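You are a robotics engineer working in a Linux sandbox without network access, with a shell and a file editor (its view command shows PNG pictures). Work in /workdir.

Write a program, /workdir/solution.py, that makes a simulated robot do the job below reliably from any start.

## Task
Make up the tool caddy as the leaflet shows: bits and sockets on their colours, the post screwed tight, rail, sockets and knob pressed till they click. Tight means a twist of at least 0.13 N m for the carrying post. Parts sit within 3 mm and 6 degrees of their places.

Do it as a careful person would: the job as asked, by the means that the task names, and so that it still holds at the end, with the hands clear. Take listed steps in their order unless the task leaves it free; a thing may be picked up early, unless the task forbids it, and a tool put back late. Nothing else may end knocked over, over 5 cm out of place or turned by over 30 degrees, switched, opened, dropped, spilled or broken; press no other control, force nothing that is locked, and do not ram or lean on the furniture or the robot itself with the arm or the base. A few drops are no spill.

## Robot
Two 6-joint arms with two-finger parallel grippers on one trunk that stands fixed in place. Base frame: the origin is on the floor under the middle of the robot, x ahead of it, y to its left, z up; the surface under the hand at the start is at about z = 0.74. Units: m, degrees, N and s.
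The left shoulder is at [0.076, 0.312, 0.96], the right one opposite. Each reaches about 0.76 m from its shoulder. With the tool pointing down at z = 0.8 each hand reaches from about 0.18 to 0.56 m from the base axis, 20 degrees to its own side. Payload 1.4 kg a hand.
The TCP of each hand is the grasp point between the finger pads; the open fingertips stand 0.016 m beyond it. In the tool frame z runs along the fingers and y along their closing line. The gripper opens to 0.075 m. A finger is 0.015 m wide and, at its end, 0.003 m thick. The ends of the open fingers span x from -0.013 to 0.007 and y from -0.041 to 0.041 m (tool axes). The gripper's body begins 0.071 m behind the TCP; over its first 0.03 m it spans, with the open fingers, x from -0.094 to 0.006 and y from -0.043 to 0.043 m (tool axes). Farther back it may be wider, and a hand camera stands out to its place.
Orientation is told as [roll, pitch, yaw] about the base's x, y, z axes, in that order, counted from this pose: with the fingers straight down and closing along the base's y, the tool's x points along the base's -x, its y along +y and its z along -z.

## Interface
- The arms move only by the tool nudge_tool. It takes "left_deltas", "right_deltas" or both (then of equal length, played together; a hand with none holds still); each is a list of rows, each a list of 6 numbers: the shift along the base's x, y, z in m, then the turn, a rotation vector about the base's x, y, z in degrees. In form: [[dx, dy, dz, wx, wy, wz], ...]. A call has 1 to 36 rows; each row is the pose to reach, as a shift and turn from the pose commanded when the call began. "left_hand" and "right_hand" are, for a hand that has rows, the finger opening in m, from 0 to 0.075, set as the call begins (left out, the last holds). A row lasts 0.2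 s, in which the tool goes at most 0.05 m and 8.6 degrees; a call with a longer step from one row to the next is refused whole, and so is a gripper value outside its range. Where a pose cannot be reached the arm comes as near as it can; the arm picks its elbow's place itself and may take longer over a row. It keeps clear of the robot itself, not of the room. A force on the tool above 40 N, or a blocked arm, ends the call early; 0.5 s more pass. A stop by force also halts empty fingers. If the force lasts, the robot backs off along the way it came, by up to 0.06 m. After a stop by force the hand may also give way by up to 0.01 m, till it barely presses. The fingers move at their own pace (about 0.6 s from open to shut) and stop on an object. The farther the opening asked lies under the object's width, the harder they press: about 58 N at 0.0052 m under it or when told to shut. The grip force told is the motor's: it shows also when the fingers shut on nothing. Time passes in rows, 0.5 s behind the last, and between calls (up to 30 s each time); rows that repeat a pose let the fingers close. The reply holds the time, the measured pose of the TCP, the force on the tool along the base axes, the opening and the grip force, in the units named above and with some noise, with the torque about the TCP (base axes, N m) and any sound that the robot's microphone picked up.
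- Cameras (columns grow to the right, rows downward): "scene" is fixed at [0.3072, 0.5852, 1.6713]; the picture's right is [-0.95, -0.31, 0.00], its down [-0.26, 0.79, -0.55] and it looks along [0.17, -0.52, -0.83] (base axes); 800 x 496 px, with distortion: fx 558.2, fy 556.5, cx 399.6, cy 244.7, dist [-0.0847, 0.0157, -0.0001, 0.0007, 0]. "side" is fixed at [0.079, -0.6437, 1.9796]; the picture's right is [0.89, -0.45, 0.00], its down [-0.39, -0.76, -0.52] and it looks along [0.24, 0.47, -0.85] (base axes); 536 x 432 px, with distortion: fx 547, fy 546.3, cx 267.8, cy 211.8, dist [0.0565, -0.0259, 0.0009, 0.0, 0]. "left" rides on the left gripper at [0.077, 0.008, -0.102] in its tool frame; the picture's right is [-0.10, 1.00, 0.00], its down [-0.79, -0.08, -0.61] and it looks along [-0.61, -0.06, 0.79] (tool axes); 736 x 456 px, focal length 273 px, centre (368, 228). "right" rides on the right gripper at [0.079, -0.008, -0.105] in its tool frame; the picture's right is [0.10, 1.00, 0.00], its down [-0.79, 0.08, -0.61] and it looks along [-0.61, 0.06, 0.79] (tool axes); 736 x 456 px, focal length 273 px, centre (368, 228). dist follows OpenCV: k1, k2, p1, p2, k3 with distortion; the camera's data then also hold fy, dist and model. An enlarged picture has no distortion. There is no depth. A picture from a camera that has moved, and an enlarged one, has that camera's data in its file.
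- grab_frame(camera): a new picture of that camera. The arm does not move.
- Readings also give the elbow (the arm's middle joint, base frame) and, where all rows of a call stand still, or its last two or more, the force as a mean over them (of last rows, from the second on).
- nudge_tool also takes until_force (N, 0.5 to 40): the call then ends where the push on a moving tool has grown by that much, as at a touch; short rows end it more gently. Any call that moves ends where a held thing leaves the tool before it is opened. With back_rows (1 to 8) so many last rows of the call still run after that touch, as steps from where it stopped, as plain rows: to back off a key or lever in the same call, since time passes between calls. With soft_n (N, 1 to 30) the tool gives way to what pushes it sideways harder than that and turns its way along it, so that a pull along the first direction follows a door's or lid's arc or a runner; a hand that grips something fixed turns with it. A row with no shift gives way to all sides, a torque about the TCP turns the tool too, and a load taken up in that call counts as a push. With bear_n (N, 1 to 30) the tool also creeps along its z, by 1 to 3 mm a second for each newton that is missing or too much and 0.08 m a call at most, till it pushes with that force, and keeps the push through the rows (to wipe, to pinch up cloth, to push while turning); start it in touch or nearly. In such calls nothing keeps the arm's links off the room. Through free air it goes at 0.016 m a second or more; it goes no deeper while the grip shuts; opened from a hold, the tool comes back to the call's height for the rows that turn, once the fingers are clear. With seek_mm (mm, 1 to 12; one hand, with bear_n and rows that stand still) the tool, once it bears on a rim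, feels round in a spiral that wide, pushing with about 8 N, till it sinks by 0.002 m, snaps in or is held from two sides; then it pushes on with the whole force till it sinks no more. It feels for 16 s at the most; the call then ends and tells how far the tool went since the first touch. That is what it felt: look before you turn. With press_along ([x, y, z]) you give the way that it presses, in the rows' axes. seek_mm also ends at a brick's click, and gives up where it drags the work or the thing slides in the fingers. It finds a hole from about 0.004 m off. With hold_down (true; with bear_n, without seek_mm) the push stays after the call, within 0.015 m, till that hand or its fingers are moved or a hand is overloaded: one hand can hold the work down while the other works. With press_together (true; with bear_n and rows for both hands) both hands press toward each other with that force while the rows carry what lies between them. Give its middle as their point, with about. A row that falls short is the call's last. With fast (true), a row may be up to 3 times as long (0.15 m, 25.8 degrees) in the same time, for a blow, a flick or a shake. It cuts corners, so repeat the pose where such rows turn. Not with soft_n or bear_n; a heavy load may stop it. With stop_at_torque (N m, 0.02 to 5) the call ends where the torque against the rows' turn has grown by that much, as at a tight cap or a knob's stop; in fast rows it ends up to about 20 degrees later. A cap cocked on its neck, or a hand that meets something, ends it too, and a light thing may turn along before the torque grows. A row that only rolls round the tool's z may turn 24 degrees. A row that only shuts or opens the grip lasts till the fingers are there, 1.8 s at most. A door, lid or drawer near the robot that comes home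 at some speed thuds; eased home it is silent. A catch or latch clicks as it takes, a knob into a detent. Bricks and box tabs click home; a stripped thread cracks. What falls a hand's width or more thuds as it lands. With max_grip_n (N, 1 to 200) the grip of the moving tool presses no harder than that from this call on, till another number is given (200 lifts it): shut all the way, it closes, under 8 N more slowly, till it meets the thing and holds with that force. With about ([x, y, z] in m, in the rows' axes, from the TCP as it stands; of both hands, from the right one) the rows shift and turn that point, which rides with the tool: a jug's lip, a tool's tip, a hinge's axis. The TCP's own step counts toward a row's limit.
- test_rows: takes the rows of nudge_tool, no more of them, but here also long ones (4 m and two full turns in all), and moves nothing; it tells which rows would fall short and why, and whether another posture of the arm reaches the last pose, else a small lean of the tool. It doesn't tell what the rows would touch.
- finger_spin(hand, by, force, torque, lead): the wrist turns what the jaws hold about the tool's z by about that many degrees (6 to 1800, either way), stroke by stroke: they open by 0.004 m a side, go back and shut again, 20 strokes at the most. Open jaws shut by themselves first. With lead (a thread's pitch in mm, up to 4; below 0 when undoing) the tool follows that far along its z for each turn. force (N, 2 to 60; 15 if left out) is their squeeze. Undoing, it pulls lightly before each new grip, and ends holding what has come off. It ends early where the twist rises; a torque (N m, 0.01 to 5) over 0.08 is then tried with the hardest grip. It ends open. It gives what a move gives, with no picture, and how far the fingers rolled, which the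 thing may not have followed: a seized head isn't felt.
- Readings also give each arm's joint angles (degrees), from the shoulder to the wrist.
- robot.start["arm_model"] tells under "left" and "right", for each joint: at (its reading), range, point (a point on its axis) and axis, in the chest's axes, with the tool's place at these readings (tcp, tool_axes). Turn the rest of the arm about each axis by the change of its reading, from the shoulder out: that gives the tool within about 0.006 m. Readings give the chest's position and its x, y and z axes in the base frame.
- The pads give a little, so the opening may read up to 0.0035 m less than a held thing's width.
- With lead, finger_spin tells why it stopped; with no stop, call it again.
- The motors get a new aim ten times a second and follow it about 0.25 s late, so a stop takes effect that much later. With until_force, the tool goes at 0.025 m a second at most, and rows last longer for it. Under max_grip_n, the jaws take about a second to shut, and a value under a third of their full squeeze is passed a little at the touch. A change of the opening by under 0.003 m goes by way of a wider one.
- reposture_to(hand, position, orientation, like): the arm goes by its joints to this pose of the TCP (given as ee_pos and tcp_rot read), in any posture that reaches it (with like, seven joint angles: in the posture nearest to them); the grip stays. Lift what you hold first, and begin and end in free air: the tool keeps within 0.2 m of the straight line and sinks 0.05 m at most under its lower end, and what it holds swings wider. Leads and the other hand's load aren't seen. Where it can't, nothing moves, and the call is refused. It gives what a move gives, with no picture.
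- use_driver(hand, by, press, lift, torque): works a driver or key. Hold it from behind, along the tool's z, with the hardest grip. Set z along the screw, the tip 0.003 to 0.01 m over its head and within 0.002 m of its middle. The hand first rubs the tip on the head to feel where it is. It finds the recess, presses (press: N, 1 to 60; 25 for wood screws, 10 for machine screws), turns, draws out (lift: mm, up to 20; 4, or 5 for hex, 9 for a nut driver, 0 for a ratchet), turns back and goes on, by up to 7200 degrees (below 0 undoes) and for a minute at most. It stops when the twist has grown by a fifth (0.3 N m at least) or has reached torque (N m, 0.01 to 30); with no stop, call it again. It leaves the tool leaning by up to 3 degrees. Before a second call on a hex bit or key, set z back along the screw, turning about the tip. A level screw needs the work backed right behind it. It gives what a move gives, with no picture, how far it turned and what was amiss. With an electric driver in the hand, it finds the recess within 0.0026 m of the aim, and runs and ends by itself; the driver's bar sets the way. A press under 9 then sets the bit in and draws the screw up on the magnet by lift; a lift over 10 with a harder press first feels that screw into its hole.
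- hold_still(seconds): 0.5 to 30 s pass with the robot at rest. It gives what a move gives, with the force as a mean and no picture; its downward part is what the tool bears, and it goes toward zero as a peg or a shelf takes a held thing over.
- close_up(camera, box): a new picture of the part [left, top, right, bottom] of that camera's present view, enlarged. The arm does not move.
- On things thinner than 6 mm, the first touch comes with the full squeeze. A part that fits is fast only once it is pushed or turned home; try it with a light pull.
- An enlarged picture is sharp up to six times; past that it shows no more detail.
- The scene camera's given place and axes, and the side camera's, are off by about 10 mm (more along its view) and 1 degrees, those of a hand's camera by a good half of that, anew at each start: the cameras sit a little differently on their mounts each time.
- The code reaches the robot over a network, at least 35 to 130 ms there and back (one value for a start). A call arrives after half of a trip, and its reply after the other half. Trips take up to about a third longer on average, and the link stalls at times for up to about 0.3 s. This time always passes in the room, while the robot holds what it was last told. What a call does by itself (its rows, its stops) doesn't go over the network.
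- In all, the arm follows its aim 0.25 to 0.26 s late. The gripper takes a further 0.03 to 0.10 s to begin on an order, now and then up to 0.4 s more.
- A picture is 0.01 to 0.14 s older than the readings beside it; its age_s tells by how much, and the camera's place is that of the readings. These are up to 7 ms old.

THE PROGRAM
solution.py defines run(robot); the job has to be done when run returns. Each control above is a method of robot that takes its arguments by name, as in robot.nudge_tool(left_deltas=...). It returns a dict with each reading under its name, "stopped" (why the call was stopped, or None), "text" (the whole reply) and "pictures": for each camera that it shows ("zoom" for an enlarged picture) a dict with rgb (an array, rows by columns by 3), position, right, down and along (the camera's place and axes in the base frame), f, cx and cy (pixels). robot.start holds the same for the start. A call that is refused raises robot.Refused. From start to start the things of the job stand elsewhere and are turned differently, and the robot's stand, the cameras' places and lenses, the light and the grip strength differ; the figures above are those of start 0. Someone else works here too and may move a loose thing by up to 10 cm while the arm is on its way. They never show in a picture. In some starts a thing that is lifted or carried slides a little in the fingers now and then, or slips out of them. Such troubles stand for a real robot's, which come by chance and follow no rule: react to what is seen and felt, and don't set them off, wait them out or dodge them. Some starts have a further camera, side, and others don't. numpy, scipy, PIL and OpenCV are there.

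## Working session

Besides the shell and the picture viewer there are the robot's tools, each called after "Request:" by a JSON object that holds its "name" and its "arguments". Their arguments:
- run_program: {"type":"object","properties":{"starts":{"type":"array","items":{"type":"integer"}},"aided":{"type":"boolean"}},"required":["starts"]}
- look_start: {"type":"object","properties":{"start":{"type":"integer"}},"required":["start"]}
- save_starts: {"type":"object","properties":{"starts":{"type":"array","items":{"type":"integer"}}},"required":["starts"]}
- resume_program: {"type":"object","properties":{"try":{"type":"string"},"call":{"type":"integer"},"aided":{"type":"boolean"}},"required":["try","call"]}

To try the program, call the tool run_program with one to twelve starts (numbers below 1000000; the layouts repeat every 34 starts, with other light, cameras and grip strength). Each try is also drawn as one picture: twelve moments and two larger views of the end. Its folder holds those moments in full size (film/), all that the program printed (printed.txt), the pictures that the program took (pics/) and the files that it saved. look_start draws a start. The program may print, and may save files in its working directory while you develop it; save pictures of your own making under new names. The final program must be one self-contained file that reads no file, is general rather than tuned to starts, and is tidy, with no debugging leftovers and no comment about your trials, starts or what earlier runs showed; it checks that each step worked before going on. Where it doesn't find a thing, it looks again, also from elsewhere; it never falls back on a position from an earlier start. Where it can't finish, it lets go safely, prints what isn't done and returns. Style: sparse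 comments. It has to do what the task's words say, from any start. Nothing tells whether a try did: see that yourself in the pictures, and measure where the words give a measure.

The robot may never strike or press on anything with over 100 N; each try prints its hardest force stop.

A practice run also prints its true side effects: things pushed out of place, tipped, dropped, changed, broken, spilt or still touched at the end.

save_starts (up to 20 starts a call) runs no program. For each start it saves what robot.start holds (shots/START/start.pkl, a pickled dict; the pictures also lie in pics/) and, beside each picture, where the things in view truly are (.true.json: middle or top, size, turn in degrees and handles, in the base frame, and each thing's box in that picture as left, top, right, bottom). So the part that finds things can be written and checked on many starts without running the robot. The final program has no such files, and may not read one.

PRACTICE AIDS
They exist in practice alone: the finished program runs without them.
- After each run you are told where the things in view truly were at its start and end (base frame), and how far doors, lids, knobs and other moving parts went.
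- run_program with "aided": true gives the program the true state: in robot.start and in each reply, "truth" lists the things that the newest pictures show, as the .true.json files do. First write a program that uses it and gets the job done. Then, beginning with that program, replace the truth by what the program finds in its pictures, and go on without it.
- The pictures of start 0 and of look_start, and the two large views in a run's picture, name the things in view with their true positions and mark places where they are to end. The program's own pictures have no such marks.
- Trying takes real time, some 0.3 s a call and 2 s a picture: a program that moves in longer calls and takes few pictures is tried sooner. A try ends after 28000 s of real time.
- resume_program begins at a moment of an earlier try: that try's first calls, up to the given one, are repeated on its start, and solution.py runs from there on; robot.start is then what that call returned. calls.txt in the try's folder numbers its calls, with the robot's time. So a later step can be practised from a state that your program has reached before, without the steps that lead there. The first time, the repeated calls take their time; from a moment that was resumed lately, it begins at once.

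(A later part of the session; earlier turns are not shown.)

```bash
cd /workdir && ls && wc -l src/*.py && cat src/kin.py src/arm.py
```

```text
CAL0.pkl
P7.pkl
__pycache__
ana.py
cal0.py
cal1.py
cal10.pkl
cal2.py
cal3.py
cal4.py
cal6.pkl
dev.py
dims.py
mont.py
obs.pkl
off.py
pics
runs
shots
solution.py
src
start0
t1.py
t2.out
t2.py
t3.py
t4.py
truth.py
v
vs.pkl
   91 src/arm.py
   43 src/calib.py
  136 src/kin.py
  104 src/parts.py
  131 src/shapes.py
  266 src/vision.py
  771 total
import numpy as np
from scipy.spatial.transform import Rotation as Rot

DOWN = np.diag([-1.0, 1.0, -1.0])
ARM_Y = {'left': 0.3, 'right': -0.3}
UPPER, FORE, BEND = 0.264, np.hypot(0.245, 0.06), np.arctan2(0.06, 0.245)
WRIST, TOOL = 0.074, np.array([0.044, 0.0, 0.1663])
STRETCH = 0.25
Q_LO = np.radians([-140, -88, 2, -88, -88, -118])
Q_HI = np.radians([140, 118, 175, 88, 88, 118])


def rot(axis, a):
    a = np.asarray(a, float)
    R = np.zeros(a.shape + (3, 3))
    i, j = (axis + 1) % 3, (axis + 2) % 3
    R[..., axis, axis] = 1
    R[..., i, i] = R[..., j, j] = np.cos(a)
    R[..., j, i] = np.sin(a)
    R[..., i, j] = -np.sin(a)
    return R


def frame(R=None, p=(0, 0, 0)):
    R = np.eye(3) if R is None else np.asarray(R)
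    p = np.asarray(p, float)
    T = np.zeros(np.broadcast_shapes(R.shape[:-2], p.shape[:-1]) + (4, 4))
    T[..., :3, :3], T[..., :3, 3], T[..., 3, 3] = R, p, 1
    return T


def flat(x, y, z, yaw):
    return frame(rot(2, yaw), (x, y, z))


def inv(T):
    Rt = np.swapaxes(T[..., :3, :3], -1, -2)
    return frame(Rt, -(Rt @ T[..., :3, 3:])[..., 0])


def put(T, pts):
    return np.asarray(pts, float) @ np.swapaxes(T[..., :3, :3], -1, -2) + (T[..., None, :3, 3] if T.ndim > 2 else T[:3, 3])


def turn(v):
    return Rot.from_rotvec(v).as_matrix()


def turn_of(R):
    return Rot.from_matrix(R).as_rotvec()


def twist(v):
    return frame(turn(v[3:6]), v[:3])


def yaw_of(T):
    return np.arctan2(T[1, 0], T[0, 0])


def wrap(a):
    return (a + np.pi) % (2 * np.pi) - np.pi


def raised(T, dz):
    return frame(None, (0, 0, dz)) @ T


def between(a, b, n):
    t = np.arange(1, n + 1)[:, None] / n
    return frame(turn(t * turn_of(b[:3, :3] @ a[:3, :3].T)) @ a[:3, :3], a[:3, 3] + t * (b[:3, 3] - a[:3, 3]))


def links(hand, q):
    q = np.asarray(q, float)
    R1 = rot(2, q[..., 0])
    R2 = R1 @ rot(1, q[..., 1])
    R3 = R2 @ rot(1, q[..., 2] - np.pi / 2)
    R4 = R3 @ rot(1, q[..., 3] - np.pi / 2)
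    R5 = R4 @ rot(0, q[..., 4])
    R6 = R5 @ rot(2, q[..., 5]) @ DOWN
    shoulder = np.array([0.06, ARM_Y[hand], 0.96]) + 0.02 * R1[..., 0]
    elbow = shoulder + UPPER * R2[..., 2]
    knuckle = elbow + R3 @ np.array([0.245, 0, 0.06])
    wrist = knuckle - WRIST * R4[..., 2]
    return (shoulder, elbow, knuckle, wrist), (R1, R2, R3, R4, R5), frame(R6, wrist + R6 @ TOOL)


def forward(hand, q):
    return links(hand, q)[2]


def solve(hand, T):
    """Joint angles for tool poses, and how far (rad) each stays from the nearest limit."""
    R = T[..., :3, :3]
    w = T[..., :3, 3] - R @ TOOL - np.array([0.06, ARM_Y[hand], 0.96])
    a1 = np.arctan2(w[..., 1], w[..., 0])
    M = rot(2, -a1) @ R @ DOWN
    pitch = np.arctan2(M[..., 0, 2], M[..., 2, 2])
    a5 = -np.arcsin(np.clip(M[..., 1, 2], -1, 1))
    a6 = np.arctan2(M[..., 1, 0], M[..., 1, 1])
    r = np.hypot(w[..., 0], w[..., 1]) - 0.02 + WRIST * np.sin(pitch)
    z = w[..., 2] + WRIST * np.cos(pitch)
    c = (r * r + z * z - UPPER ** 2 - FORE ** 2) / (2 * UPPER * FORE)
    e = np.arccos(np.clip(c, -1, np.cos(STRETCH)))
    a2 = np.arctan2(r, z) - np.arctan2(FORE * np.sin(e), UPPER + FORE * np.cos(e))
    a3 = e + BEND
    q = np.stack([a1, a2, a3, pitch + np.pi - a2 - a3, a5, a6], -1)
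    room = np.minimum(q - Q_LO, Q_HI - q).min(-1)
    return np.clip(q, Q_LO, Q_HI), np.minimum(room, np.where(e > STRETCH + 1e-6, e - STRETCH, 3 * (np.cos(STRETCH) - c)))


def jacobian(hand, q):
    T, moved = forward(hand, q), forward(hand, q + 1e-6 * np.eye(6))
    return np.c_[moved[:, :3, 3] - T[:3, 3], turn_of(moved[:, :3, :3] @ T[:3, :3].T)].T / 1e-6


def read_pose(reply, hand):
    return frame(Rot.from_euler('xyz', reply[hand + '_tcp_rot'], degrees=True).as_matrix() @ DOWN, reply[hand + '_ee_pos'])


def read_joints(reply, hand):
    j = np.radians(reply[hand + '_joint angles'])
    s = 1 if hand == 'right' else -1
    q = np.array([s * j[0], j[1], j[3], j[4], s * (np.pi / 2 - j[5]), -s * j[6]])
    J = jacobian(hand, q)[:3]
    return q + J.T @ np.linalg.solve(J @ J.T + 0.02 * np.eye(3), reply[hand + '_ee_pos'] - forward(hand, q)[:3, 3])


def angles(T):
    return Rot.from_matrix(T[:3, :3] @ DOWN).as_euler('xyz', degrees=True)


def aim(yaw, lean=0.0, roll=0.0):
    """Tool axes for a heading, leant about the closing line and rolled about the tool's x."""
    return rot(2, yaw) @ rot(0, roll) @ rot(1, -np.asarray(lean)) @ DOWN
import numpy as np
from kin import *

SLACK = np.radians([0.2, 0.35, 0.35, 0.25, 0.15, 0.2])


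def load_torques(hand, q):
    """Roughly what gravity asks of each joint."""
    (shoulder, elbow, knuckle, wrist), axes, tool = links(hand, q)
    masses = [(1.4, (shoulder + elbow) / 2), (1.0, (elbow + knuckle) / 2), (0.45, knuckle), (0.4, wrist),
              (0.7, wrist + 0.06 * tool[..., :3, 2])]
    torques = np.zeros(np.shape(q))
    for joint, at, axis, first in ((1, shoulder, axes[0][..., 1], 0), (2, elbow, axes[0][..., 1], 1),
                                   (3, knuckle, axes[0][..., 1], 2), (4, wrist, axes[3][..., 0], 4)):
        lever = sum(m * (place - at) for m, place in masses[first:])
        torques[..., joint] = 9.81 * (lever[..., 0] * axis[..., 1] - lever[..., 1] * axis[..., 0])
    return torques


def camera_pose(picture):
    axes = np.array([picture['right'], picture['down'], picture['along']]).T
    return frame(Rot.from_matrix(axes).as_matrix(), picture['position'])


class Arm:
    """One arm, moved in true coordinates through a model of its errors."""

    def __init__(self, robot, hand):
        self.robot, self.hand = robot, hand
        self.errors = np.zeros(24)
        self.note(robot.start)
        self.order = self.q
        self.mount = inv(forward(hand, self.q)) @ camera_pose(robot.start['pictures'][hand])

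    def true(self, q, errors=None):
        """Errors: joint offsets, camera mount twist, joint sag, trunk twist."""
        e = self.errors if errors is None else errors
        return twist(e[18:]) @ forward(self.hand, q + e[:6] + e[12:18] * load_torques(self.hand, q))

    def camera(self, q, errors=None):
        e = self.errors if errors is None else errors
        return self.true(q, e) @ self.mount @ twist(e[6:12])

    def joints(self, pose):
        e = self.errors
        bent = solve(self.hand, inv(twist(e[18:])) @ pose)[0] - e[:6]
        q = bent - e[12:18] * load_torques(self.hand, bent)
        return bent - e[12:18] * load_torques(self.hand, q)

    @property
    def pose(self):
        return self.true(self.q)

    def note(self, reply):
        self.q, self.reply = read_joints(reply, self.hand), reply
        self.opening, self.force = reply[self.hand + '_opening'], np.array(reply[self.hand + '_wrist_force'])

    def play(self, path, opening=None, **options):
        """Send rows that take the command through these joint angles."""
        start, poses = forward(self.hand, self.order), forward(self.hand, path)
        rows = np.c_[poses[:, :3, 3] - start[:3, 3], np.degrees(turn_of(poses[:, :3, :3] @ start[:3, :3].T))]
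        if opening is not None:
            options[self.hand + '_hand'] = float(np.clip(opening, 0, 0.075))
        reply = self.robot.nudge_tool(**{self.hand + '_deltas': rows.round(5).tolist()}, **options)
        self.note(reply)
        self.order = self.q if reply['stopped'] else path[-1]
        return reply

    def follow(self, corners, speed=1.0, opening=None, **options):
        """Take the command through these joint angles, easing in and out."""
        corners = np.vstack([self.order, corners])
        dense = np.concatenate([np.linspace(a, b, 12, endpoint=False) for a, b in zip(corners, corners[1:])] + [corners[-1:]])
        poses = forward(self.hand, dense)
        shift = np.linalg.norm(np.diff(poses[:, :3, 3], axis=0), axis=1)
        swing = np.linalg.norm(turn_of(poses[1:, :3, :3] @ np.swapaxes(poses[:-1, :3, :3], 1, 2)), axis=1)
        cost = np.r_[0, np.cumsum(np.maximum(shift / 0.04, swing / np.radians(7)) / speed + 1e-9)]
        n = int(np.ceil(cost[-1] + 1)) if cost[-1] > 0.3 else 1
        steps = np.minimum(np.minimum(np.arange(n) + 0.6, np.arange(n)[::-1] + 0.4), 1)
        at = np.cumsum(steps) / steps.sum() * cost[-1]
        path = np.array([np.interp(at, cost, column) for column in dense.T]).T
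        for part in np.array_split(path, -(-n // 36)):
            reply = self.play(part, opening, **options, **({'fast': True} if speed > 1 else {}))
            if reply['stopped']:
                break
        return reply

    def line(self, goal, speed=1.0, opening=None, **options):
        return self.follow(self.joints(between(self.true(self.order), goal, 6)), speed, opening, **options)

    def grip(self, opening, **options):
        return self.play(self.order[None], opening, **options)
```

```bash
cd /workdir && cat src/shapes.py src/parts.py
```

```text
import numpy as np
from scipy.spatial import ConvexHull
from kin import *

MM = 0.001
TABLE = 0.74
# Each paint: a typical colour, then its range of hue, saturation and value.
PAINT = {
    'red': ((175, 35, 35), (-7, 5, 0.6, 1, 30, 255)),
    'orange': ((205, 100, 30), (18, 27, 0.7, 1, 50, 255)),
    'yellow': ((200, 175, 30), (45, 56, 0.66, 1, 50, 255)),
    'green': ((40, 140, 60), (112, 146, 0.52, 1, 25, 255)),
    'blue': ((35, 75, 190), (217, 231, 0.58, 1, 30, 255)),
    'purple': ((100, 50, 160), (255, 288, 0.45, 1, 25, 255)),
    'white': ((205, 208, 205), (-180, 360, 0, 0.24, 115, 255)),
    'black': ((30, 32, 35), (-180, 360, 0, 0.45, 0, 52)),
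    'teal': ((42, 82, 90), (165, 203, 0.3, 0.7, 15, 150)),
    'grey': ((85, 90, 98), (-180, 360, 0, 0.24, 28, 125)),
    'amber': ((190, 140, 20), (39, 47, 0.78, 1, 50, 255)),
    'lime': ((130, 175, 35), (62, 95, 0.4, 1, 50, 255)),
    'brick': ((175, 75, 45), (8, 17, 0.55, 0.88, 50, 255)),
    'mint': ((25, 170, 95), (128, 156, 0.55, 1, 35, 255)),
    'wood': ((160, 120, 70), (26, 52, 0.3, 0.74, 25, 230)),
    'tray': ((120, 135, 150), (-180, 360, 0, 0.27, 45, 230)),
    'dark': ((45, 45, 42), (-180, 360, 0, 0.5, 0, 70)),
    'steel': ((140, 145, 148), (-180, 360, 0, 0.42, 30, 255)),
    'mixed': ((0, 0, 0), (-180, 360, 0, 1, 0, 255)),
}
NAMES = list(PAINT)
COLOURS = NAMES[:8]
STEEL, MIXED = NAMES.index('steel'), NAMES.index('mixed')


class Shape:
    """A body made of convex solids, each given as (points in mm, colour, trust in its edges)."""

    def __init__(self, solids):
        planes, edges, starts, balls = [], [], [], []
        for i, (points, _, _) in enumerate(solids):
            points = np.asarray(points, float) * MM
            hull = ConvexHull(points)
            _, first, face = np.unique(hull.equations.round(4) + 0.0, axis=0, return_index=True, return_inverse=True)
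            face = face.ravel() + len(planes)
            starts.append(len(planes))
            planes += list(hull.equations[first])
            for a, neighbours in enumerate(hull.neighbors):
                for k, b in enumerate(neighbours):
                    if face[a] < face[b]:
                        edges.append([*points[np.delete(hull.simplices[a], k)].ravel(), face[a], face[b], i])
            middle = (points.min(0) + points.max(0)) / 2
            balls.append([*middle, np.linalg.norm(points - middle, axis=1).max()])
        edges = np.array(edges)
        self.planes, self.starts, self.balls = np.array(planes), np.array(starts + [len(planes)]), np.array(balls)
        self.ends, self.faces, self.owner = edges[:, :6].reshape(-1, 2, 3), edges[:, 6:8].astype(int), edges[:, 8].astype(int)
        self.sharp = (self.planes[self.faces[:, 0], :3] * self.planes[self.faces[:, 1], :3]).sum(1) < 0.85
        self.colour = np.array([NAMES.index(s[1]) for s in solids])
        self.trust = np.array([s[2] for s in solids], float)
        self.lo, self.hi = self.ends.min((0, 1)), self.ends.max((0, 1))
        self.middle, self.radius = (self.lo + self.hi) / 2, np.linalg.norm(self.hi - self.lo) / 2
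        self.solids = [np.asarray(s[0], float) * MM for s in solids]
        self.skin = None

    def patches(self, most=14):
        """Points on the surface with their normals and colours, a few of each colour."""
        if self.skin is None:
            rng, found = np.random.default_rng(0), []
            for i, points in enumerate(self.solids):
                hull = ConvexHull(points)
                corners = points[hull.simplices]
                area = np.linalg.norm(np.cross(corners[:, 1] - corners[:, 0], corners[:, 2] - corners[:, 0]), axis=1)
                k = rng.choice(len(area), int(np.clip(area.sum() * 1e5, 12, 400)), p=area / area.sum())
                spots, normals = (rng.dirichlet((1, 1, 1), len(k))[:, :, None] * corners[k]).sum(1), hull.equations[k, :3]
                bare = self.distance(spots + 0.05 * MM * normals) > 0
                bare &= np.ptp(points, axis=0).min() > MM or normals[:, 2] > 0.9
                bare &= np.sort(np.ptp(points, axis=0))[1] > 3 * MM and self.colour[i] != MIXED
                found.append(np.c_[spots, normals, np.full(len(k), self.colour[i])][bare])
            found = rng.permutation(np.concatenate(found))
            tones = np.unique(found[:, 6])
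            found = np.concatenate([found[found[:, 6] == c][:max(most, 80 // len(tones))] for c in tones])
            self.skin = found[:, :3], found[:, 3:6], found[:, 6].astype(int)
        return self.skin

    def corners(self):
        return np.array([[x, y, z] for x in (self.lo[0], self.hi[0]) for y in (self.lo[1], self.hi[1])
                         for z in (self.lo[2], self.hi[2])])

    def cast(self, eye, rays):
        """Distance to the first hit along each unit ray, and the colour there."""
        depth, colour = np.full(len(rays), np.inf), np.full(len(rays), -1)
        offset = self.balls[:, :3] - eye
        passing = (offset ** 2).sum(1) - (rays @ offset.T) ** 2 < self.balls[:, 3] ** 2
        for i in np.flatnonzero(passing.any(0)):
            k = np.flatnonzero(passing[:, i])
            planes = self.planes[self.starts[i]:self.starts[i + 1]]
            slope = rays[k] @ planes[:, :3].T + 1e-12
            t = -(planes[:, :3] @ eye + planes[:, 3]) / slope
            near, far = np.where(slope < 0, t, -np.inf).max(1), np.where(slope > 0, t, np.inf).min(1)
            hit = (near < far) & (near > 0) & (near < depth[k])
            depth[k[hit]], colour[k[hit]] = near[hit], self.colour[i]
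        return depth, colour

    def distance(self, points, limit=0.02):
        """A lower bound of each point's distance from the body, negative inside."""
        out = np.full(len(points), limit)
        close = np.flatnonzero(((points > self.lo - limit) & (points < self.hi + limit)).all(1))
        if len(close):
            d = points[close] @ self.planes[:, :3].T + self.planes[:, 3]
            out[close] = np.minimum(np.maximum.reduceat(d, self.starts[:-1], axis=1).min(1), limit)
        return out


def box(x0, x1, y0, y1, z0, z1, colour, trust=1.0, bevel=0.0):
    points = [(x + sx * bevel * a, y + sy * bevel * b, z + sz * bevel * c)
              for x, sx in ((x0, 1), (x1, -1)) for y, sy in ((y0, 1), (y1, -1)) for z, sz in ((z0, 1), (z1, -1))
              for a, b, c in ((0, 1, 1), (1, 0, 1), (1, 1, 0))]
    return points, colour, trust


def lathe(profile, colour, x=0.0, y=0.0, trust=1.0, sides=24):
    a = np.arange(sides) * 2 * np.pi / sides
    grow = 2 / (1 + np.cos(np.pi / sides))
    return [(x + r * grow * c, y + r * grow * s, z) for z, r in profile for c, s in zip(np.cos(a), np.sin(a))], colour, trust


def disc(x, y, z, r, colour, trust=1.0):
    return lathe([(z - 0.1, r), (z, r)], colour, x, y, trust)


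def lying(profile, colour, height, squash=1.0, trust=1.0):
    points = lathe(profile, colour, sides=20)[0]
    return [(z, x, height + y * squash) for x, y, z in points], colour, trust
import numpy as np
from shapes import *

DECK = 16.0
SOCKET_R = dict(zip(COLOURS, (8.5, 9.0, 9.6, 10.9, 12.0, 13.0)))
SOCKET_X = dict(zip(COLOURS, np.arange(-2.5, 3) * 36.4))
BIT_X = dict(zip(COLOURS, np.arange(-3.5, 4) * 22.0))
RAIL_Y, HOLDER_Y, POST_Y, DRIVER_Y, LEVEL_X = -14.0, -62.0, 28.0, 70.0, -72.0
PIN_X = (-72.8, 36.4)


def pocket(x, y, half_x, half_y, gap):
    walls = []
    for s in (-1, 1):
        walls.append(box(*sorted((x + s * half_x, x + s * (half_x + 2.5))), y - half_y, y + half_y, DECK, DECK + 7, 'teal', 0))
        for t in (-1, 1):
            walls.append(box(*sorted((x + s * gap, x + s * (half_x + 2.5))), *sorted((y + t * half_y, y + t * (half_y + 2.5))),
                             DECK, DECK + 7, 'teal', 0))
    return walls


def base_solids():
    solids = [box(-125, 125, -98, 98, 0, DECK, 'teal', 0.3, 1.3)]
    solids += [disc(x, -87, DECK + 0.1, 5.5, colour) for colour, x in BIT_X.items()]
    solids += [box(-104, 104, y - 0.6, y + 0.6, DECK, DECK + 0.1, 'white') for y in (RAIL_Y - 13, RAIL_Y + 13)]
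    solids += [box(x - 0.6, x + 0.6, RAIL_Y - 11, RAIL_Y + 11, DECK, DECK + 0.1, 'white') for x in (-106, 106)]
    solids += pocket(0, HOLDER_Y, 96, 13, 20) + pocket(LEVEL_X, POST_Y, 38.3, 8.8, 14)
    solids += [lathe([(DECK, r), (DECK + h, r)], 'steel', x, y, 0, 8) for x, y, r, h in
               ((0, POST_Y, 4, 12), (PIN_X[0], RAIL_Y, 3, 8), (PIN_X[1], RAIL_Y, 3, 8))]
    for s in (-1, 1):
        solids.append(box(*sorted((s * 104.5, s * 107.5)), DRIVER_Y - 12, DRIVER_Y + 12, DECK, DECK + 17, 'teal', 0))
        solids += [box(x - 5, x + 5, *sorted((DRIVER_Y + s * w, DRIVER_Y + s * (w + 2.5))), DECK, DECK + h, 'teal', 0)
                   for x, w, h in ((-83, 19, 12.5), (-13, 19, 12.5), (35, 5.5, 17))]
    return solids


def rail_solids():
    solids = [box(-105, 105, -12, 12, 0, 10, 'black', 0.7, 0.5)]
    solids += [lathe([(10, 4.4), (17.9, 4.4), (19, 3.3)], colour, x, sides=16) for colour, x in SOCKET_X.items()]
    return solids


def holder_solids():
    solids = [box(-95, 95, -12, 12, 0, 20, 'grey', 0.5, 0.4)]
    for colour, x in BIT_X.items():
        solids += [disc(x, 0, 20.1, 7.75, colour), disc(x, 0, 20.2, 5, 'mixed', 0)]
    return solids


def level_solids():
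    return [box(-37.5, 37.5, -8, 8, 0, 22, 'amber', 1, 0.9), box(-15, 15, -5.5, 5.5, 22, 22.1, 'black'),
            box(-13, 13, -4, 4, 22, 22.2, 'lime', 0), box(-15, 15, -8.1, 8.1, 6, 16, 'mixed', 0)]


def driver_solids():
    squash = 27 / 35
    return [lying([(-102.5, 4), (-100, 10), (-95, 14), (-88, 16)], 'mint', 13.5, squash),
            lying([(-88, 16), (-78, 17.2), (-60, 17.5), (-45, 17), (-30, 14.5)], 'mixed', 13.5, squash),
            lying([(-30, 14.5), (-20, 13.8), (-6, 14.6)], 'black', 13.5, squash),
            lying([(-6, 15), (0, 15)], 'mint', 13.5, squash),
            lying([(0, 3.2), (62, 3.2)], 'steel', 13.5), lying([(62, 5), (102.5, 5)], 'steel', 13.5)]


def post_solids():
    return [lathe([(0, 11), (13, 11), (18, 9)], 'steel', trust=0.6), lathe([(18, 9), (60, 9)], 'steel'),
            lathe([(60, 9), (62, 11.3), (89, 11.3), (90, 10.3)], 'steel'), lathe([(90, 4.5), (99, 4.5), (100, 3.5)], 'steel')]


def knob_solids():
    return [lathe([(0, 12), (10, 12)], 'brick', trust=0.6),
            lathe([(10, 17.5), (11.5, 19), (20.3, 19), (22, 17.75), (25.5, 10)], 'brick', sides=32)]


def socket_solids(colour):
    r = SOCKET_R[colour]
    return [lathe([(0, r), (6, r)], 'steel', trust=0.4), lathe([(6, r + 0.1), (20, r + 0.1)], colour),
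            lathe([(20, r), (27, r), (28, r - 0.8)], 'steel', trust=0.7)]


def bit_solids(colour):
    return [lathe([(0, 3.4), (18, 3.4)], 'steel', trust=0.5, sides=12),
            lathe([(18, 4), (19, 4.65), (35, 4.65), (36, 4)], colour, sides=16),
            lathe([(36, 3), (41, 3), (50, 1.5)], 'steel', trust=0, sides=8)]


def block_solids():
    return [box(-70.5, 70.5, -37.5, 37.5, 0, 13, 'wood', 1, 0.5)]


def tray_solids():
    solids = [box(-126, 126, -116, 116, 0, 4, 'tray', 0)]
    for s in (-1, 1):
        solids += [box(*sorted((s * 123, s * 128.5)), -114, 114, 0, 13, 'tray'), box(-124, 124, *sorted((s * 112.5, s * 118)), 0, 13, 'tray')]
    return solids


def finger_solids(side):
    sections = [(16, -5, 3), (0, -20, 5), (-14, -35, 7.5), (-50, -88, 22), (-60, -90, 22)]
    return [([(x, side * y, z) for z, back, thick in pair for x in (back, 5) for y in (0, thick)], 'dark', 0)
            for pair in zip(sections, sections[1:])]


def palm_solids():
    return [box(-94, 6, -45, 45, -101, -60, 'dark', 0), box(-85, 0, -40, 40, -200, -101, 'dark', 0)]
```

```bash
cd /workdir && cat src/vision.py src/calib.py
```

```text
import cv2
import numpy as np
from kin import *
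from shapes import *
from parts import *
from arm import *


def shade(rgb):
    """Colour as two chroma axes and a weakly weighted brightness."""
    rgb = np.asarray(rgb, np.float32) + 6
    total = np.linalg.norm(rgb, axis=-1)
    r, g, b = np.moveaxis(rgb, -1, 0) / total
    return np.stack([(2 * r - g - b) * 0.41, (g - b) * 0.71, 0.22 * np.log(total)], -1)


SHADES = shade([paint[0] for paint in PAINT.values()])
RANGES = np.array([paint[1] for paint in PAINT.values()], np.float32)
FINGERS, PALM = [Shape(finger_solids(side)) for side in (1, -1)], Shape(palm_solids())


def likeness(rgb, colour):
    """How well each pixel of an array of rows passes for a paint, from 0 to 1."""
    h, s, v = np.moveaxis(cv2.cvtColor(rgb.astype(np.float32), cv2.COLOR_RGB2HSV), -1, 0)
    h0, h1, s0, s1, v0, v1 = RANGES[colour].T
    off_hue = abs((h - (h0 + h1) / 2 + 180) % 360 - 180) - (h1 - h0) / 2
    miss = (off_hue / (1.5 + 0.1 * (h1 - h0)), np.maximum(s0 - s, s - s1) / 0.05, np.maximum(v0 - v, v - v1) / 12)
    return np.exp(-0.5 * sum(np.maximum(m, 0) ** 2 for m in miss))


def hand_bodies(tool, opening):
    return [(finger, tool @ frame(None, (0, side * opening / 2, 0))) for finger, side in zip(FINGERS, (1, -1))] + [(PALM, tool)]


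class View:
    """A hand camera's picture with the posture it was taken in."""

    def __init__(self, picture, arm):
        self.image = cv2.GaussianBlur(np.asarray(picture['rgb'], np.uint8), (0, 0), 0.7)
        self.f, self.centre = picture['f'], np.array([picture['cx'], picture['cy']])
        self.size = np.array(self.image.shape[1::-1])
        self.arm, self.opening = arm, arm.opening
        self.q = solve(arm.hand, camera_pose(picture) @ inv(arm.mount))[0]
        self.place()
        self.clear = np.ones(self.image.shape[:2], np.uint8)
        for shape, pose in self.own:
            for points in shape.solids:
                points = put(inv(self.pose) @ pose, points)
                if points[:, 2].min() > 0.005:
                    cv2.fillConvexPoly(self.clear, cv2.convexHull(self.project(put(self.pose, points)).astype(np.int32)), 0)
        self.clear = cv2.erode(self.clear, np.ones((9, 9), np.uint8))
        self.blobs = {}

    def place(self):
        self.pose, self.tool = self.arm.camera(self.q), self.arm.true(self.q)
        self.own = hand_bodies(self.tool, self.opening)

    @property
    def eye(self):
        return self.pose[:3, 3]

    def project(self, points):
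        p = put(inv(self.pose), points)
        return p[..., :2] / np.maximum(p[..., 2:], 1e-3) * self.f + self.centre

    def rays(self, uv):
        d = np.concatenate([(uv - self.centre) / self.f, np.ones(uv.shape[:-1] + (1,))], -1)
        return d / np.linalg.norm(d, axis=-1, keepdims=True) @ self.pose[:3, :3].T

    def ground(self, uv, z):
        d = self.rays(np.asarray(uv, float))
        return self.eye + d * ((z - self.eye[2]) / np.minimum(d[..., 2], -1e-3))[..., None]

    def shows(self, uv, margin=3):
        return ((uv > margin) & (uv < self.size - margin)).all(-1)

    def sample(self, uv, image=None):
        grid = np.clip(uv - 0.5, -9, 2000).astype(np.float32)
        parts = [cv2.remap(self.image if image is None else image, part[..., 0], part[..., 1], cv2.INTER_LINEAR,
                           borderMode=cv2.BORDER_REPLICATE) for part in np.array_split(grid, len(grid) // 30000 + 1)]
        return np.concatenate(parts).astype(np.float32)

    def sees(self, uv):
        return self.shows(uv) & (self.sample(uv, self.clear) > 0)

    def spots(self, colour):
        """The middles of the patches of one paint."""
        if colour not in self.blobs:
            mask = (likeness(self.image[::2, ::2], colour) > 0.6) & (self.clear[::2, ::2] > 0)
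            _, _, stats, middles = cv2.connectedComponentsWithStats(mask.astype(np.uint8))
            order = 1 + np.argsort(-stats[1:, 4])[:12]
            self.blobs[colour] = 2 * middles[order[stats[order, 4] >= 4]] + 0.5
        return self.blobs[colour]

    def cast(self, bodies, rays):
        depth, colour = np.full(len(rays), np.inf), np.full(len(rays), -1)
        for shape, pose in bodies:
            d, c = shape.cast(put(inv(pose), self.eye), rays @ pose[:3, :3])
            colour = np.where(d < depth, c, colour)
            depth = np.minimum(d, depth)
        return depth, colour


def outline(view, shape, pose, others, count):
    """Points on the edges of a body that the view should show, with the colours on their two sides."""
    front = shape.planes[:, :3] @ put(inv(pose), view.eye) + shape.planes[:, 3] > 0
    a, b = front[shape.faces[:, 0]], front[shape.faces[:, 1]]
    edges = np.flatnonzero(((a != b) | (a & b & shape.sharp)) & (shape.trust[shape.owner] > 0))
    ends = shape.ends[edges]
    length = np.cumsum(np.linalg.norm(ends[:, 1] - ends[:, 0], axis=1))
    at = (np.arange(6 * count) + 0.5) / (6 * count) * length[-1]
    k = np.searchsorted(length, at)
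    way = ends[k, 1] - ends[k, 0]
    way /= np.linalg.norm(way, axis=1)[:, None]
    local = ends[k, 1] - way * (length[k] - at)[:, None]
    points = put(pose, local)
    uv = view.project(points)
    tangent = view.project(put(pose, local + 1e-4 * way)) - uv
    reach = np.linalg.norm(points - view.eye, axis=1)
    scale = view.f / np.maximum(put(inv(view.pose), points)[:, 2], 0.02)
    stretch = np.linalg.norm(tangent, axis=1) + 1e-9
    keep = np.flatnonzero(view.shows(uv, 4) & (stretch > 0.3e-4 * scale))
    keep = keep[np.linspace(0, len(keep) - 1, min(len(keep), 2 * count)).astype(int)]
    normal = (tangent[:, ::-1] * [1, -1] / stretch[:, None])[keep]
    local, uv, reach, scale, edge = local[keep], uv[keep], reach[keep], scale[keep], edges[k[keep]]
    step = normal * (0.45 * MM * scale)[:, None]
    rays = view.rays(np.concatenate([uv, uv - step, uv + step]))
    depth, colour = (v.reshape(3, -1) for v in view.cast([(shape, pose)], rays))
    hidden = view.cast(list(others) + view.own, rays)[0].reshape(3, -1)
    crease = (a & b)[edge] & (colour[1] == STEEL)
    seen = (depth[0] > reach - 2.5 * MM) & (hidden.min(0) > reach - 1.5 * MM) & ((colour[1] != colour[2]) | crease)
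    trust = shape.trust[shape.owner[edge]] * np.where(colour[1] == colour[2], 0.5, 1)
    return local[seen], uv[seen], normal[seen], scale[seen], colour[1:, seen].T, trust[seen]


def edge_peaks(view, uv, normal, reach, sides):
    """The five likeliest edges across each outline point: offsets in pixels and merits."""
    n = int(np.clip(reach.max(), 4, 60))
    step = np.maximum(reach / n, 0.7)[:, None]
    s = np.arange(-n - 3, n + 4) * step
    line = uv[:, None] + s[..., None] * normal[:, None]
    side = normal[:, None, ::-1] * [1.5, -1.5]
    rgb = (view.sample(line) + view.sample(line + side) + view.sample(line - side)) / 3
    change = rgb[:, 2:] - rgb[:, :-2]
    chroma = change - change.mean(-1, keepdims=True)
    slope = np.sqrt((change ** 2).mean(-1) + 3 * (chroma ** 2).mean(-1))
    before, here, after = slope[:, 1:-3], slope[:, 2:-2], slope[:, 3:-1]
    tone = shade(rgb)
    agree = np.zeros(here.shape)
    for k, sign in ((0, 1), (1, -1)):
        known = (sides[:, k] >= 0) & (sides[:, k] < STEEL)
        miss = np.linalg.norm(tone - SHADES[sides[:, k]][:, None], axis=-1)
        agree += known[:, None] * sign * (miss[:, 6:] - miss[:, :-6])
    contrast = here / (rgb[:, 3:-3].mean(-1) + 40)
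    merit = (here >= before) & (here > after) & (abs(s[:, 3:-3]) <= np.maximum(reach, 3)[:, None])
    merit = merit * contrast ** 2 / (contrast ** 2 + 0.07 ** 2) * (0.6 + 0.4 * np.tanh(agree / 0.1) - 0.15 * (agree < -0.03))
    offset = s[:, 3:-3] + step * 0.5 * (before - after) / np.minimum(before - 2 * here + after, -1e-6)
    best = np.argsort(-merit, axis=1)[:, :5]
    return np.take_along_axis(offset, best, 1), np.take_along_axis(merit, best, 1)


def measure(views, shape, pose, pivot, spread, others, count):
    """Edge evidence from all views, linear in a shift and turn of the body about its pivot."""
    found = []
    for view in views:
        local, uv, normal, scale, sides, trust = outline(view, shape, pose, others, count)
        if len(uv) < 4:
            continue
        moved = put(pose @ pivot @ NUDGES @ inv(pivot), local)
        J = ((view.project(moved) - uv) * normal).sum(-1).T / 1e-5
        reach = 2.5 * np.linalg.norm(J * spread, axis=1) + 0.4 * MM * scale + 1
        offset, merit = edge_peaks(view, uv, normal, reach, sides)
        found.append((J, offset, merit, trust, np.hypot(0.22 * MM * scale, 0.5)))
    return [np.concatenate(part) for part in zip(*found)]


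NUDGES = np.array([twist(v) for v in np.eye(6) * 1e-5])
DRAWS = np.random.default_rng(0).normal(size=(24, 6))
DRAWS[0] = 0


def settle_pose(evidence, spread, drift, starts, doubt, share):
    """From several starts, the shift that puts most outline points on edges; also its weight and support."""
    J, offset, merit, trust, noise = evidence
    steps, swing = DRAWS[:starts] * doubt, np.linalg.norm(J * doubt, axis=1)
    products = (J[:, :, None] * J[:, None]).reshape(len(J), 36)
    for heat in (0.7, 0.5, 0.35, 0.25, 0.16, 0.1, 0.05, 0, 0):
        width = np.hypot(noise, heat * swing)
        miss = offset.T[:, None] - steps @ J.T
        appeal = merit.T[:, None] / (1 + (miss / width) ** 2) ** 2
        total = appeal.sum(0)
        w = total / (total + 0.3) * trust / width ** 2 * share
        weight = (w @ products).reshape(-1, 6, 6)
        pull = (w * (appeal * miss).sum(0) / (total + 1e-9)) @ J - (drift + steps) / spread ** 2
        steps = steps + np.linalg.solve(weight + np.diag(spread ** -2.0), pull[..., None])[..., 0]
    near = np.minimum(merit.T[:, None] / 0.4, 1) / (1 + ((offset.T[:, None] - steps @ J.T) / (1.8 * noise)) ** 4)
    support = near.max(0) @ trust / trust.sum()
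    best = (support - 0.004 * (((drift + steps) / spread) ** 2).sum(1)).argmax()
    return steps[best], weight[best], support[best]


class Fit:
    def __init__(self, pose, support=0.0, count=0, weight=np.zeros((6, 6))):
        self.pose, self.support, self.count, self.weight = pose, support, count, weight


def fit(views, shape, pose, spread, others=(), pivot=None, count=140):
    """Fit a body's pose to the edges in the views; spread is the doubt in mm and degrees along its own axes."""
    spread = np.maximum(spread, 0.01) * np.array([MM] * 3 + [np.pi / 180] * 3)
    pivot = frame(None, shape.middle if pivot is None else pivot)
    drift = np.zeros(6)
    for part, starts, points in ((1.0, 24, count * 2 // 3), (0.4, 12, count * 2 // 3), (0.08, 1, count)):
        evidence = measure(views, shape, pose, pivot, spread * part, others, points)
        if not evidence or len(evidence[0]) < 12:
            return Fit(pose)
        share = min(1.0, 80 * len(views) / len(evidence[0]))
        step, weight, support = settle_pose(evidence, spread, drift, starts, spread * part, share)
        drift += step
        pose = pose @ pivot @ twist(step) @ inv(pivot)
    return Fit(pose, support, len(evidence[0]), weight)


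def colour_score(views, shape, poses):
    """For each pose, how well the body's paints agree with the views."""
    points, normals, colours = shape.patches()
    world, facing = put(poses, points), normals @ np.swapaxes(poses[:, :3, :3], 1, 2)
    hits, seen = np.zeros((2,) + world.shape[:2], np.float32)
    for view in views:
        k = np.flatnonzero(view.shows(view.project(put(poses, shape.middle[None])[:, 0]), -300 * shape.radius / 0.1))
        if len(k):
            uv, to_eye = view.project(world[k]), view.eye - world[k]
            slant = (facing[k] * to_eye).sum(-1) / np.linalg.norm(to_eye, axis=-1)
            weight = view.sees(uv) * np.clip(2.5 * slant - 0.4, 0, 1)
            hits[k] += weight * likeness(view.sample(uv), colours)
            seen[k] += weight
    groups = (colours[:, None] == np.unique(colours)).astype(np.float32)
    hits, seen = hits @ groups, seen @ groups
    return np.exp(np.log((hits + 0.3) / (seen + 1) + 0.05).mean(1)) - 0.05


def edge_score(views, profile, poses):
    """For each pose of a turned body, how well its flanks lie on edges."""
    heights, radii = np.array(profile).T * MM
    hits, seen = np.zeros((2, len(poses)), np.float32)
    for view in views:
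        k = np.flatnonzero(view.shows(view.project(poses[:, :3, 3] + poses[:, :3, 2] * heights.mean()), -10))
        if not len(k):
            continue
        tone = np.log(view.image.astype(np.float32) + 25)
        gx, gy = (cv2.Sobel(tone, cv2.CV_32F, *d) / 8 for d in ((1, 0), (0, 1)))
        field = np.dstack([(gx * gx - gy * gy).sum(-1), 2 * (gx * gy).sum(-1)])
        field = cv2.GaussianBlur(field / (np.linalg.norm(field, axis=-1, keepdims=True) + 6e-4), (0, 0), view.f / 220)
        axis, foot = poses[k, :3, 2], poses[k, :3, 3]
        across = np.cross(axis, view.eye - foot)
        slant = np.linalg.norm(across, axis=1)
        across /= slant[:, None]
        worth = np.clip(4 * slant / np.linalg.norm(view.eye - foot, axis=1) - 1, 0, 1)[:, None]
        flanks = []
        for side in (1, -1):
            uv = view.project(foot[:, None] + axis[:, None] * heights[:, None] + side * across[:, None] * radii[:, None])
            angle = 2 * np.arctan2(*(uv[:, -1] - uv[:, 0]).T[::-1])[:, None]
            f, weight = view.sample(uv, field), view.sees(uv) * worth
            flanks.append((weight * np.clip(-f[..., 0] * np.cos(angle) - f[..., 1] * np.sin(angle), 0, 0.5)).sum(1))
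            seen[k] += weight.sum(1)
        hits[k] += 4 * np.sqrt(flanks[0] * flanks[1])
    return hits / (seen + 1.5 * len(heights))
import numpy as np
from kin import *
from vision import *

SAG = np.r_[np.zeros(12), np.radians([0, 0.04, 0.01, 0.5, 1.2, 0]), np.zeros(6)]
DOUBT = np.r_[np.radians([1, 1, 1, 2.5, 2.5, 2.5]), 0.005, 0.005, 0.012, np.radians([0.5, 0.5, 0.5]),
              np.radians([0.01, 0.03, 0.03, 0.3, 0.6, 0.01]), 0.002, 0.002, 0.003, np.radians([0.2, 0.2, 0.2])]
DOTS = np.array([0, -0.087, DECK * MM])


def small(T):
    return np.concatenate([T[..., :3, 3], turn_of(T[..., :3, :3])], -1)


def calibrate(arms, sightings, base):
    """Fit the arms' errors and the base's place to (view, fit of the base) pairs; gives the base's pose."""
    arms, pivot = list(arms), frame(None, DOTS)
    doubt, mean = np.r_[np.tile(DOUBT, len(arms)), 0.1, 0.1, 1], np.r_[np.tile(SAG, len(arms)), 0, 0, 0]
    x = np.r_[np.concatenate([arm.errors for arm in arms]), 0, 0, 0]
    for _ in range(8):
        weight, pull = np.diag(doubt ** -2.0), (mean - x) / doubt ** 2
        for i, arm in enumerate(arms):
            own = [(view, seen) for view, seen in sightings if view.arm is arm]
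            if not own:
                continue
            q, seen_at = np.array([view.q for view, _ in own]), np.array([seen.pose for _, seen in own]) @ pivot

            def miss(y):
                return small(inv(seen_at) @ inv(arm.camera(q, y[:24])) @ base @ flat(y[24], y[25], 0, y[26]) @ pivot)

            index = np.r_[24 * i + np.arange(24), len(x) - 3 + np.arange(3)]
            r = miss(x[index])
            J = np.stack([miss(x[index] + step) - r for step in np.eye(27) * 1e-6], -1) / 1e-6
            scatter = np.linalg.inv(np.array([seen.weight for _, seen in own]) / 6 + np.eye(6))
            trust = np.linalg.inv(scatter + J[..., :6] @ np.swapaxes(J[..., :6], 1, 2) * np.radians(0.06) ** 2)
            surprise = np.einsum('ni,nij,nj->n', r, trust, r)
            trust /= 1 + surprise[:, None, None] / max(12, np.median(surprise))
            weight[np.ix_(index, index)] += np.einsum('nia,nij,njb->ab', J, trust, J)
            pull[index] -= np.einsum('nia,nij,nj->a', J, trust, r)
        x += np.linalg.solve(weight, pull)
    for i, arm in enumerate(arms):
        arm.errors = x[24 * i:24 * i + 24]
    return base @ flat(x[-3], x[-2], 0, x[-1])
```

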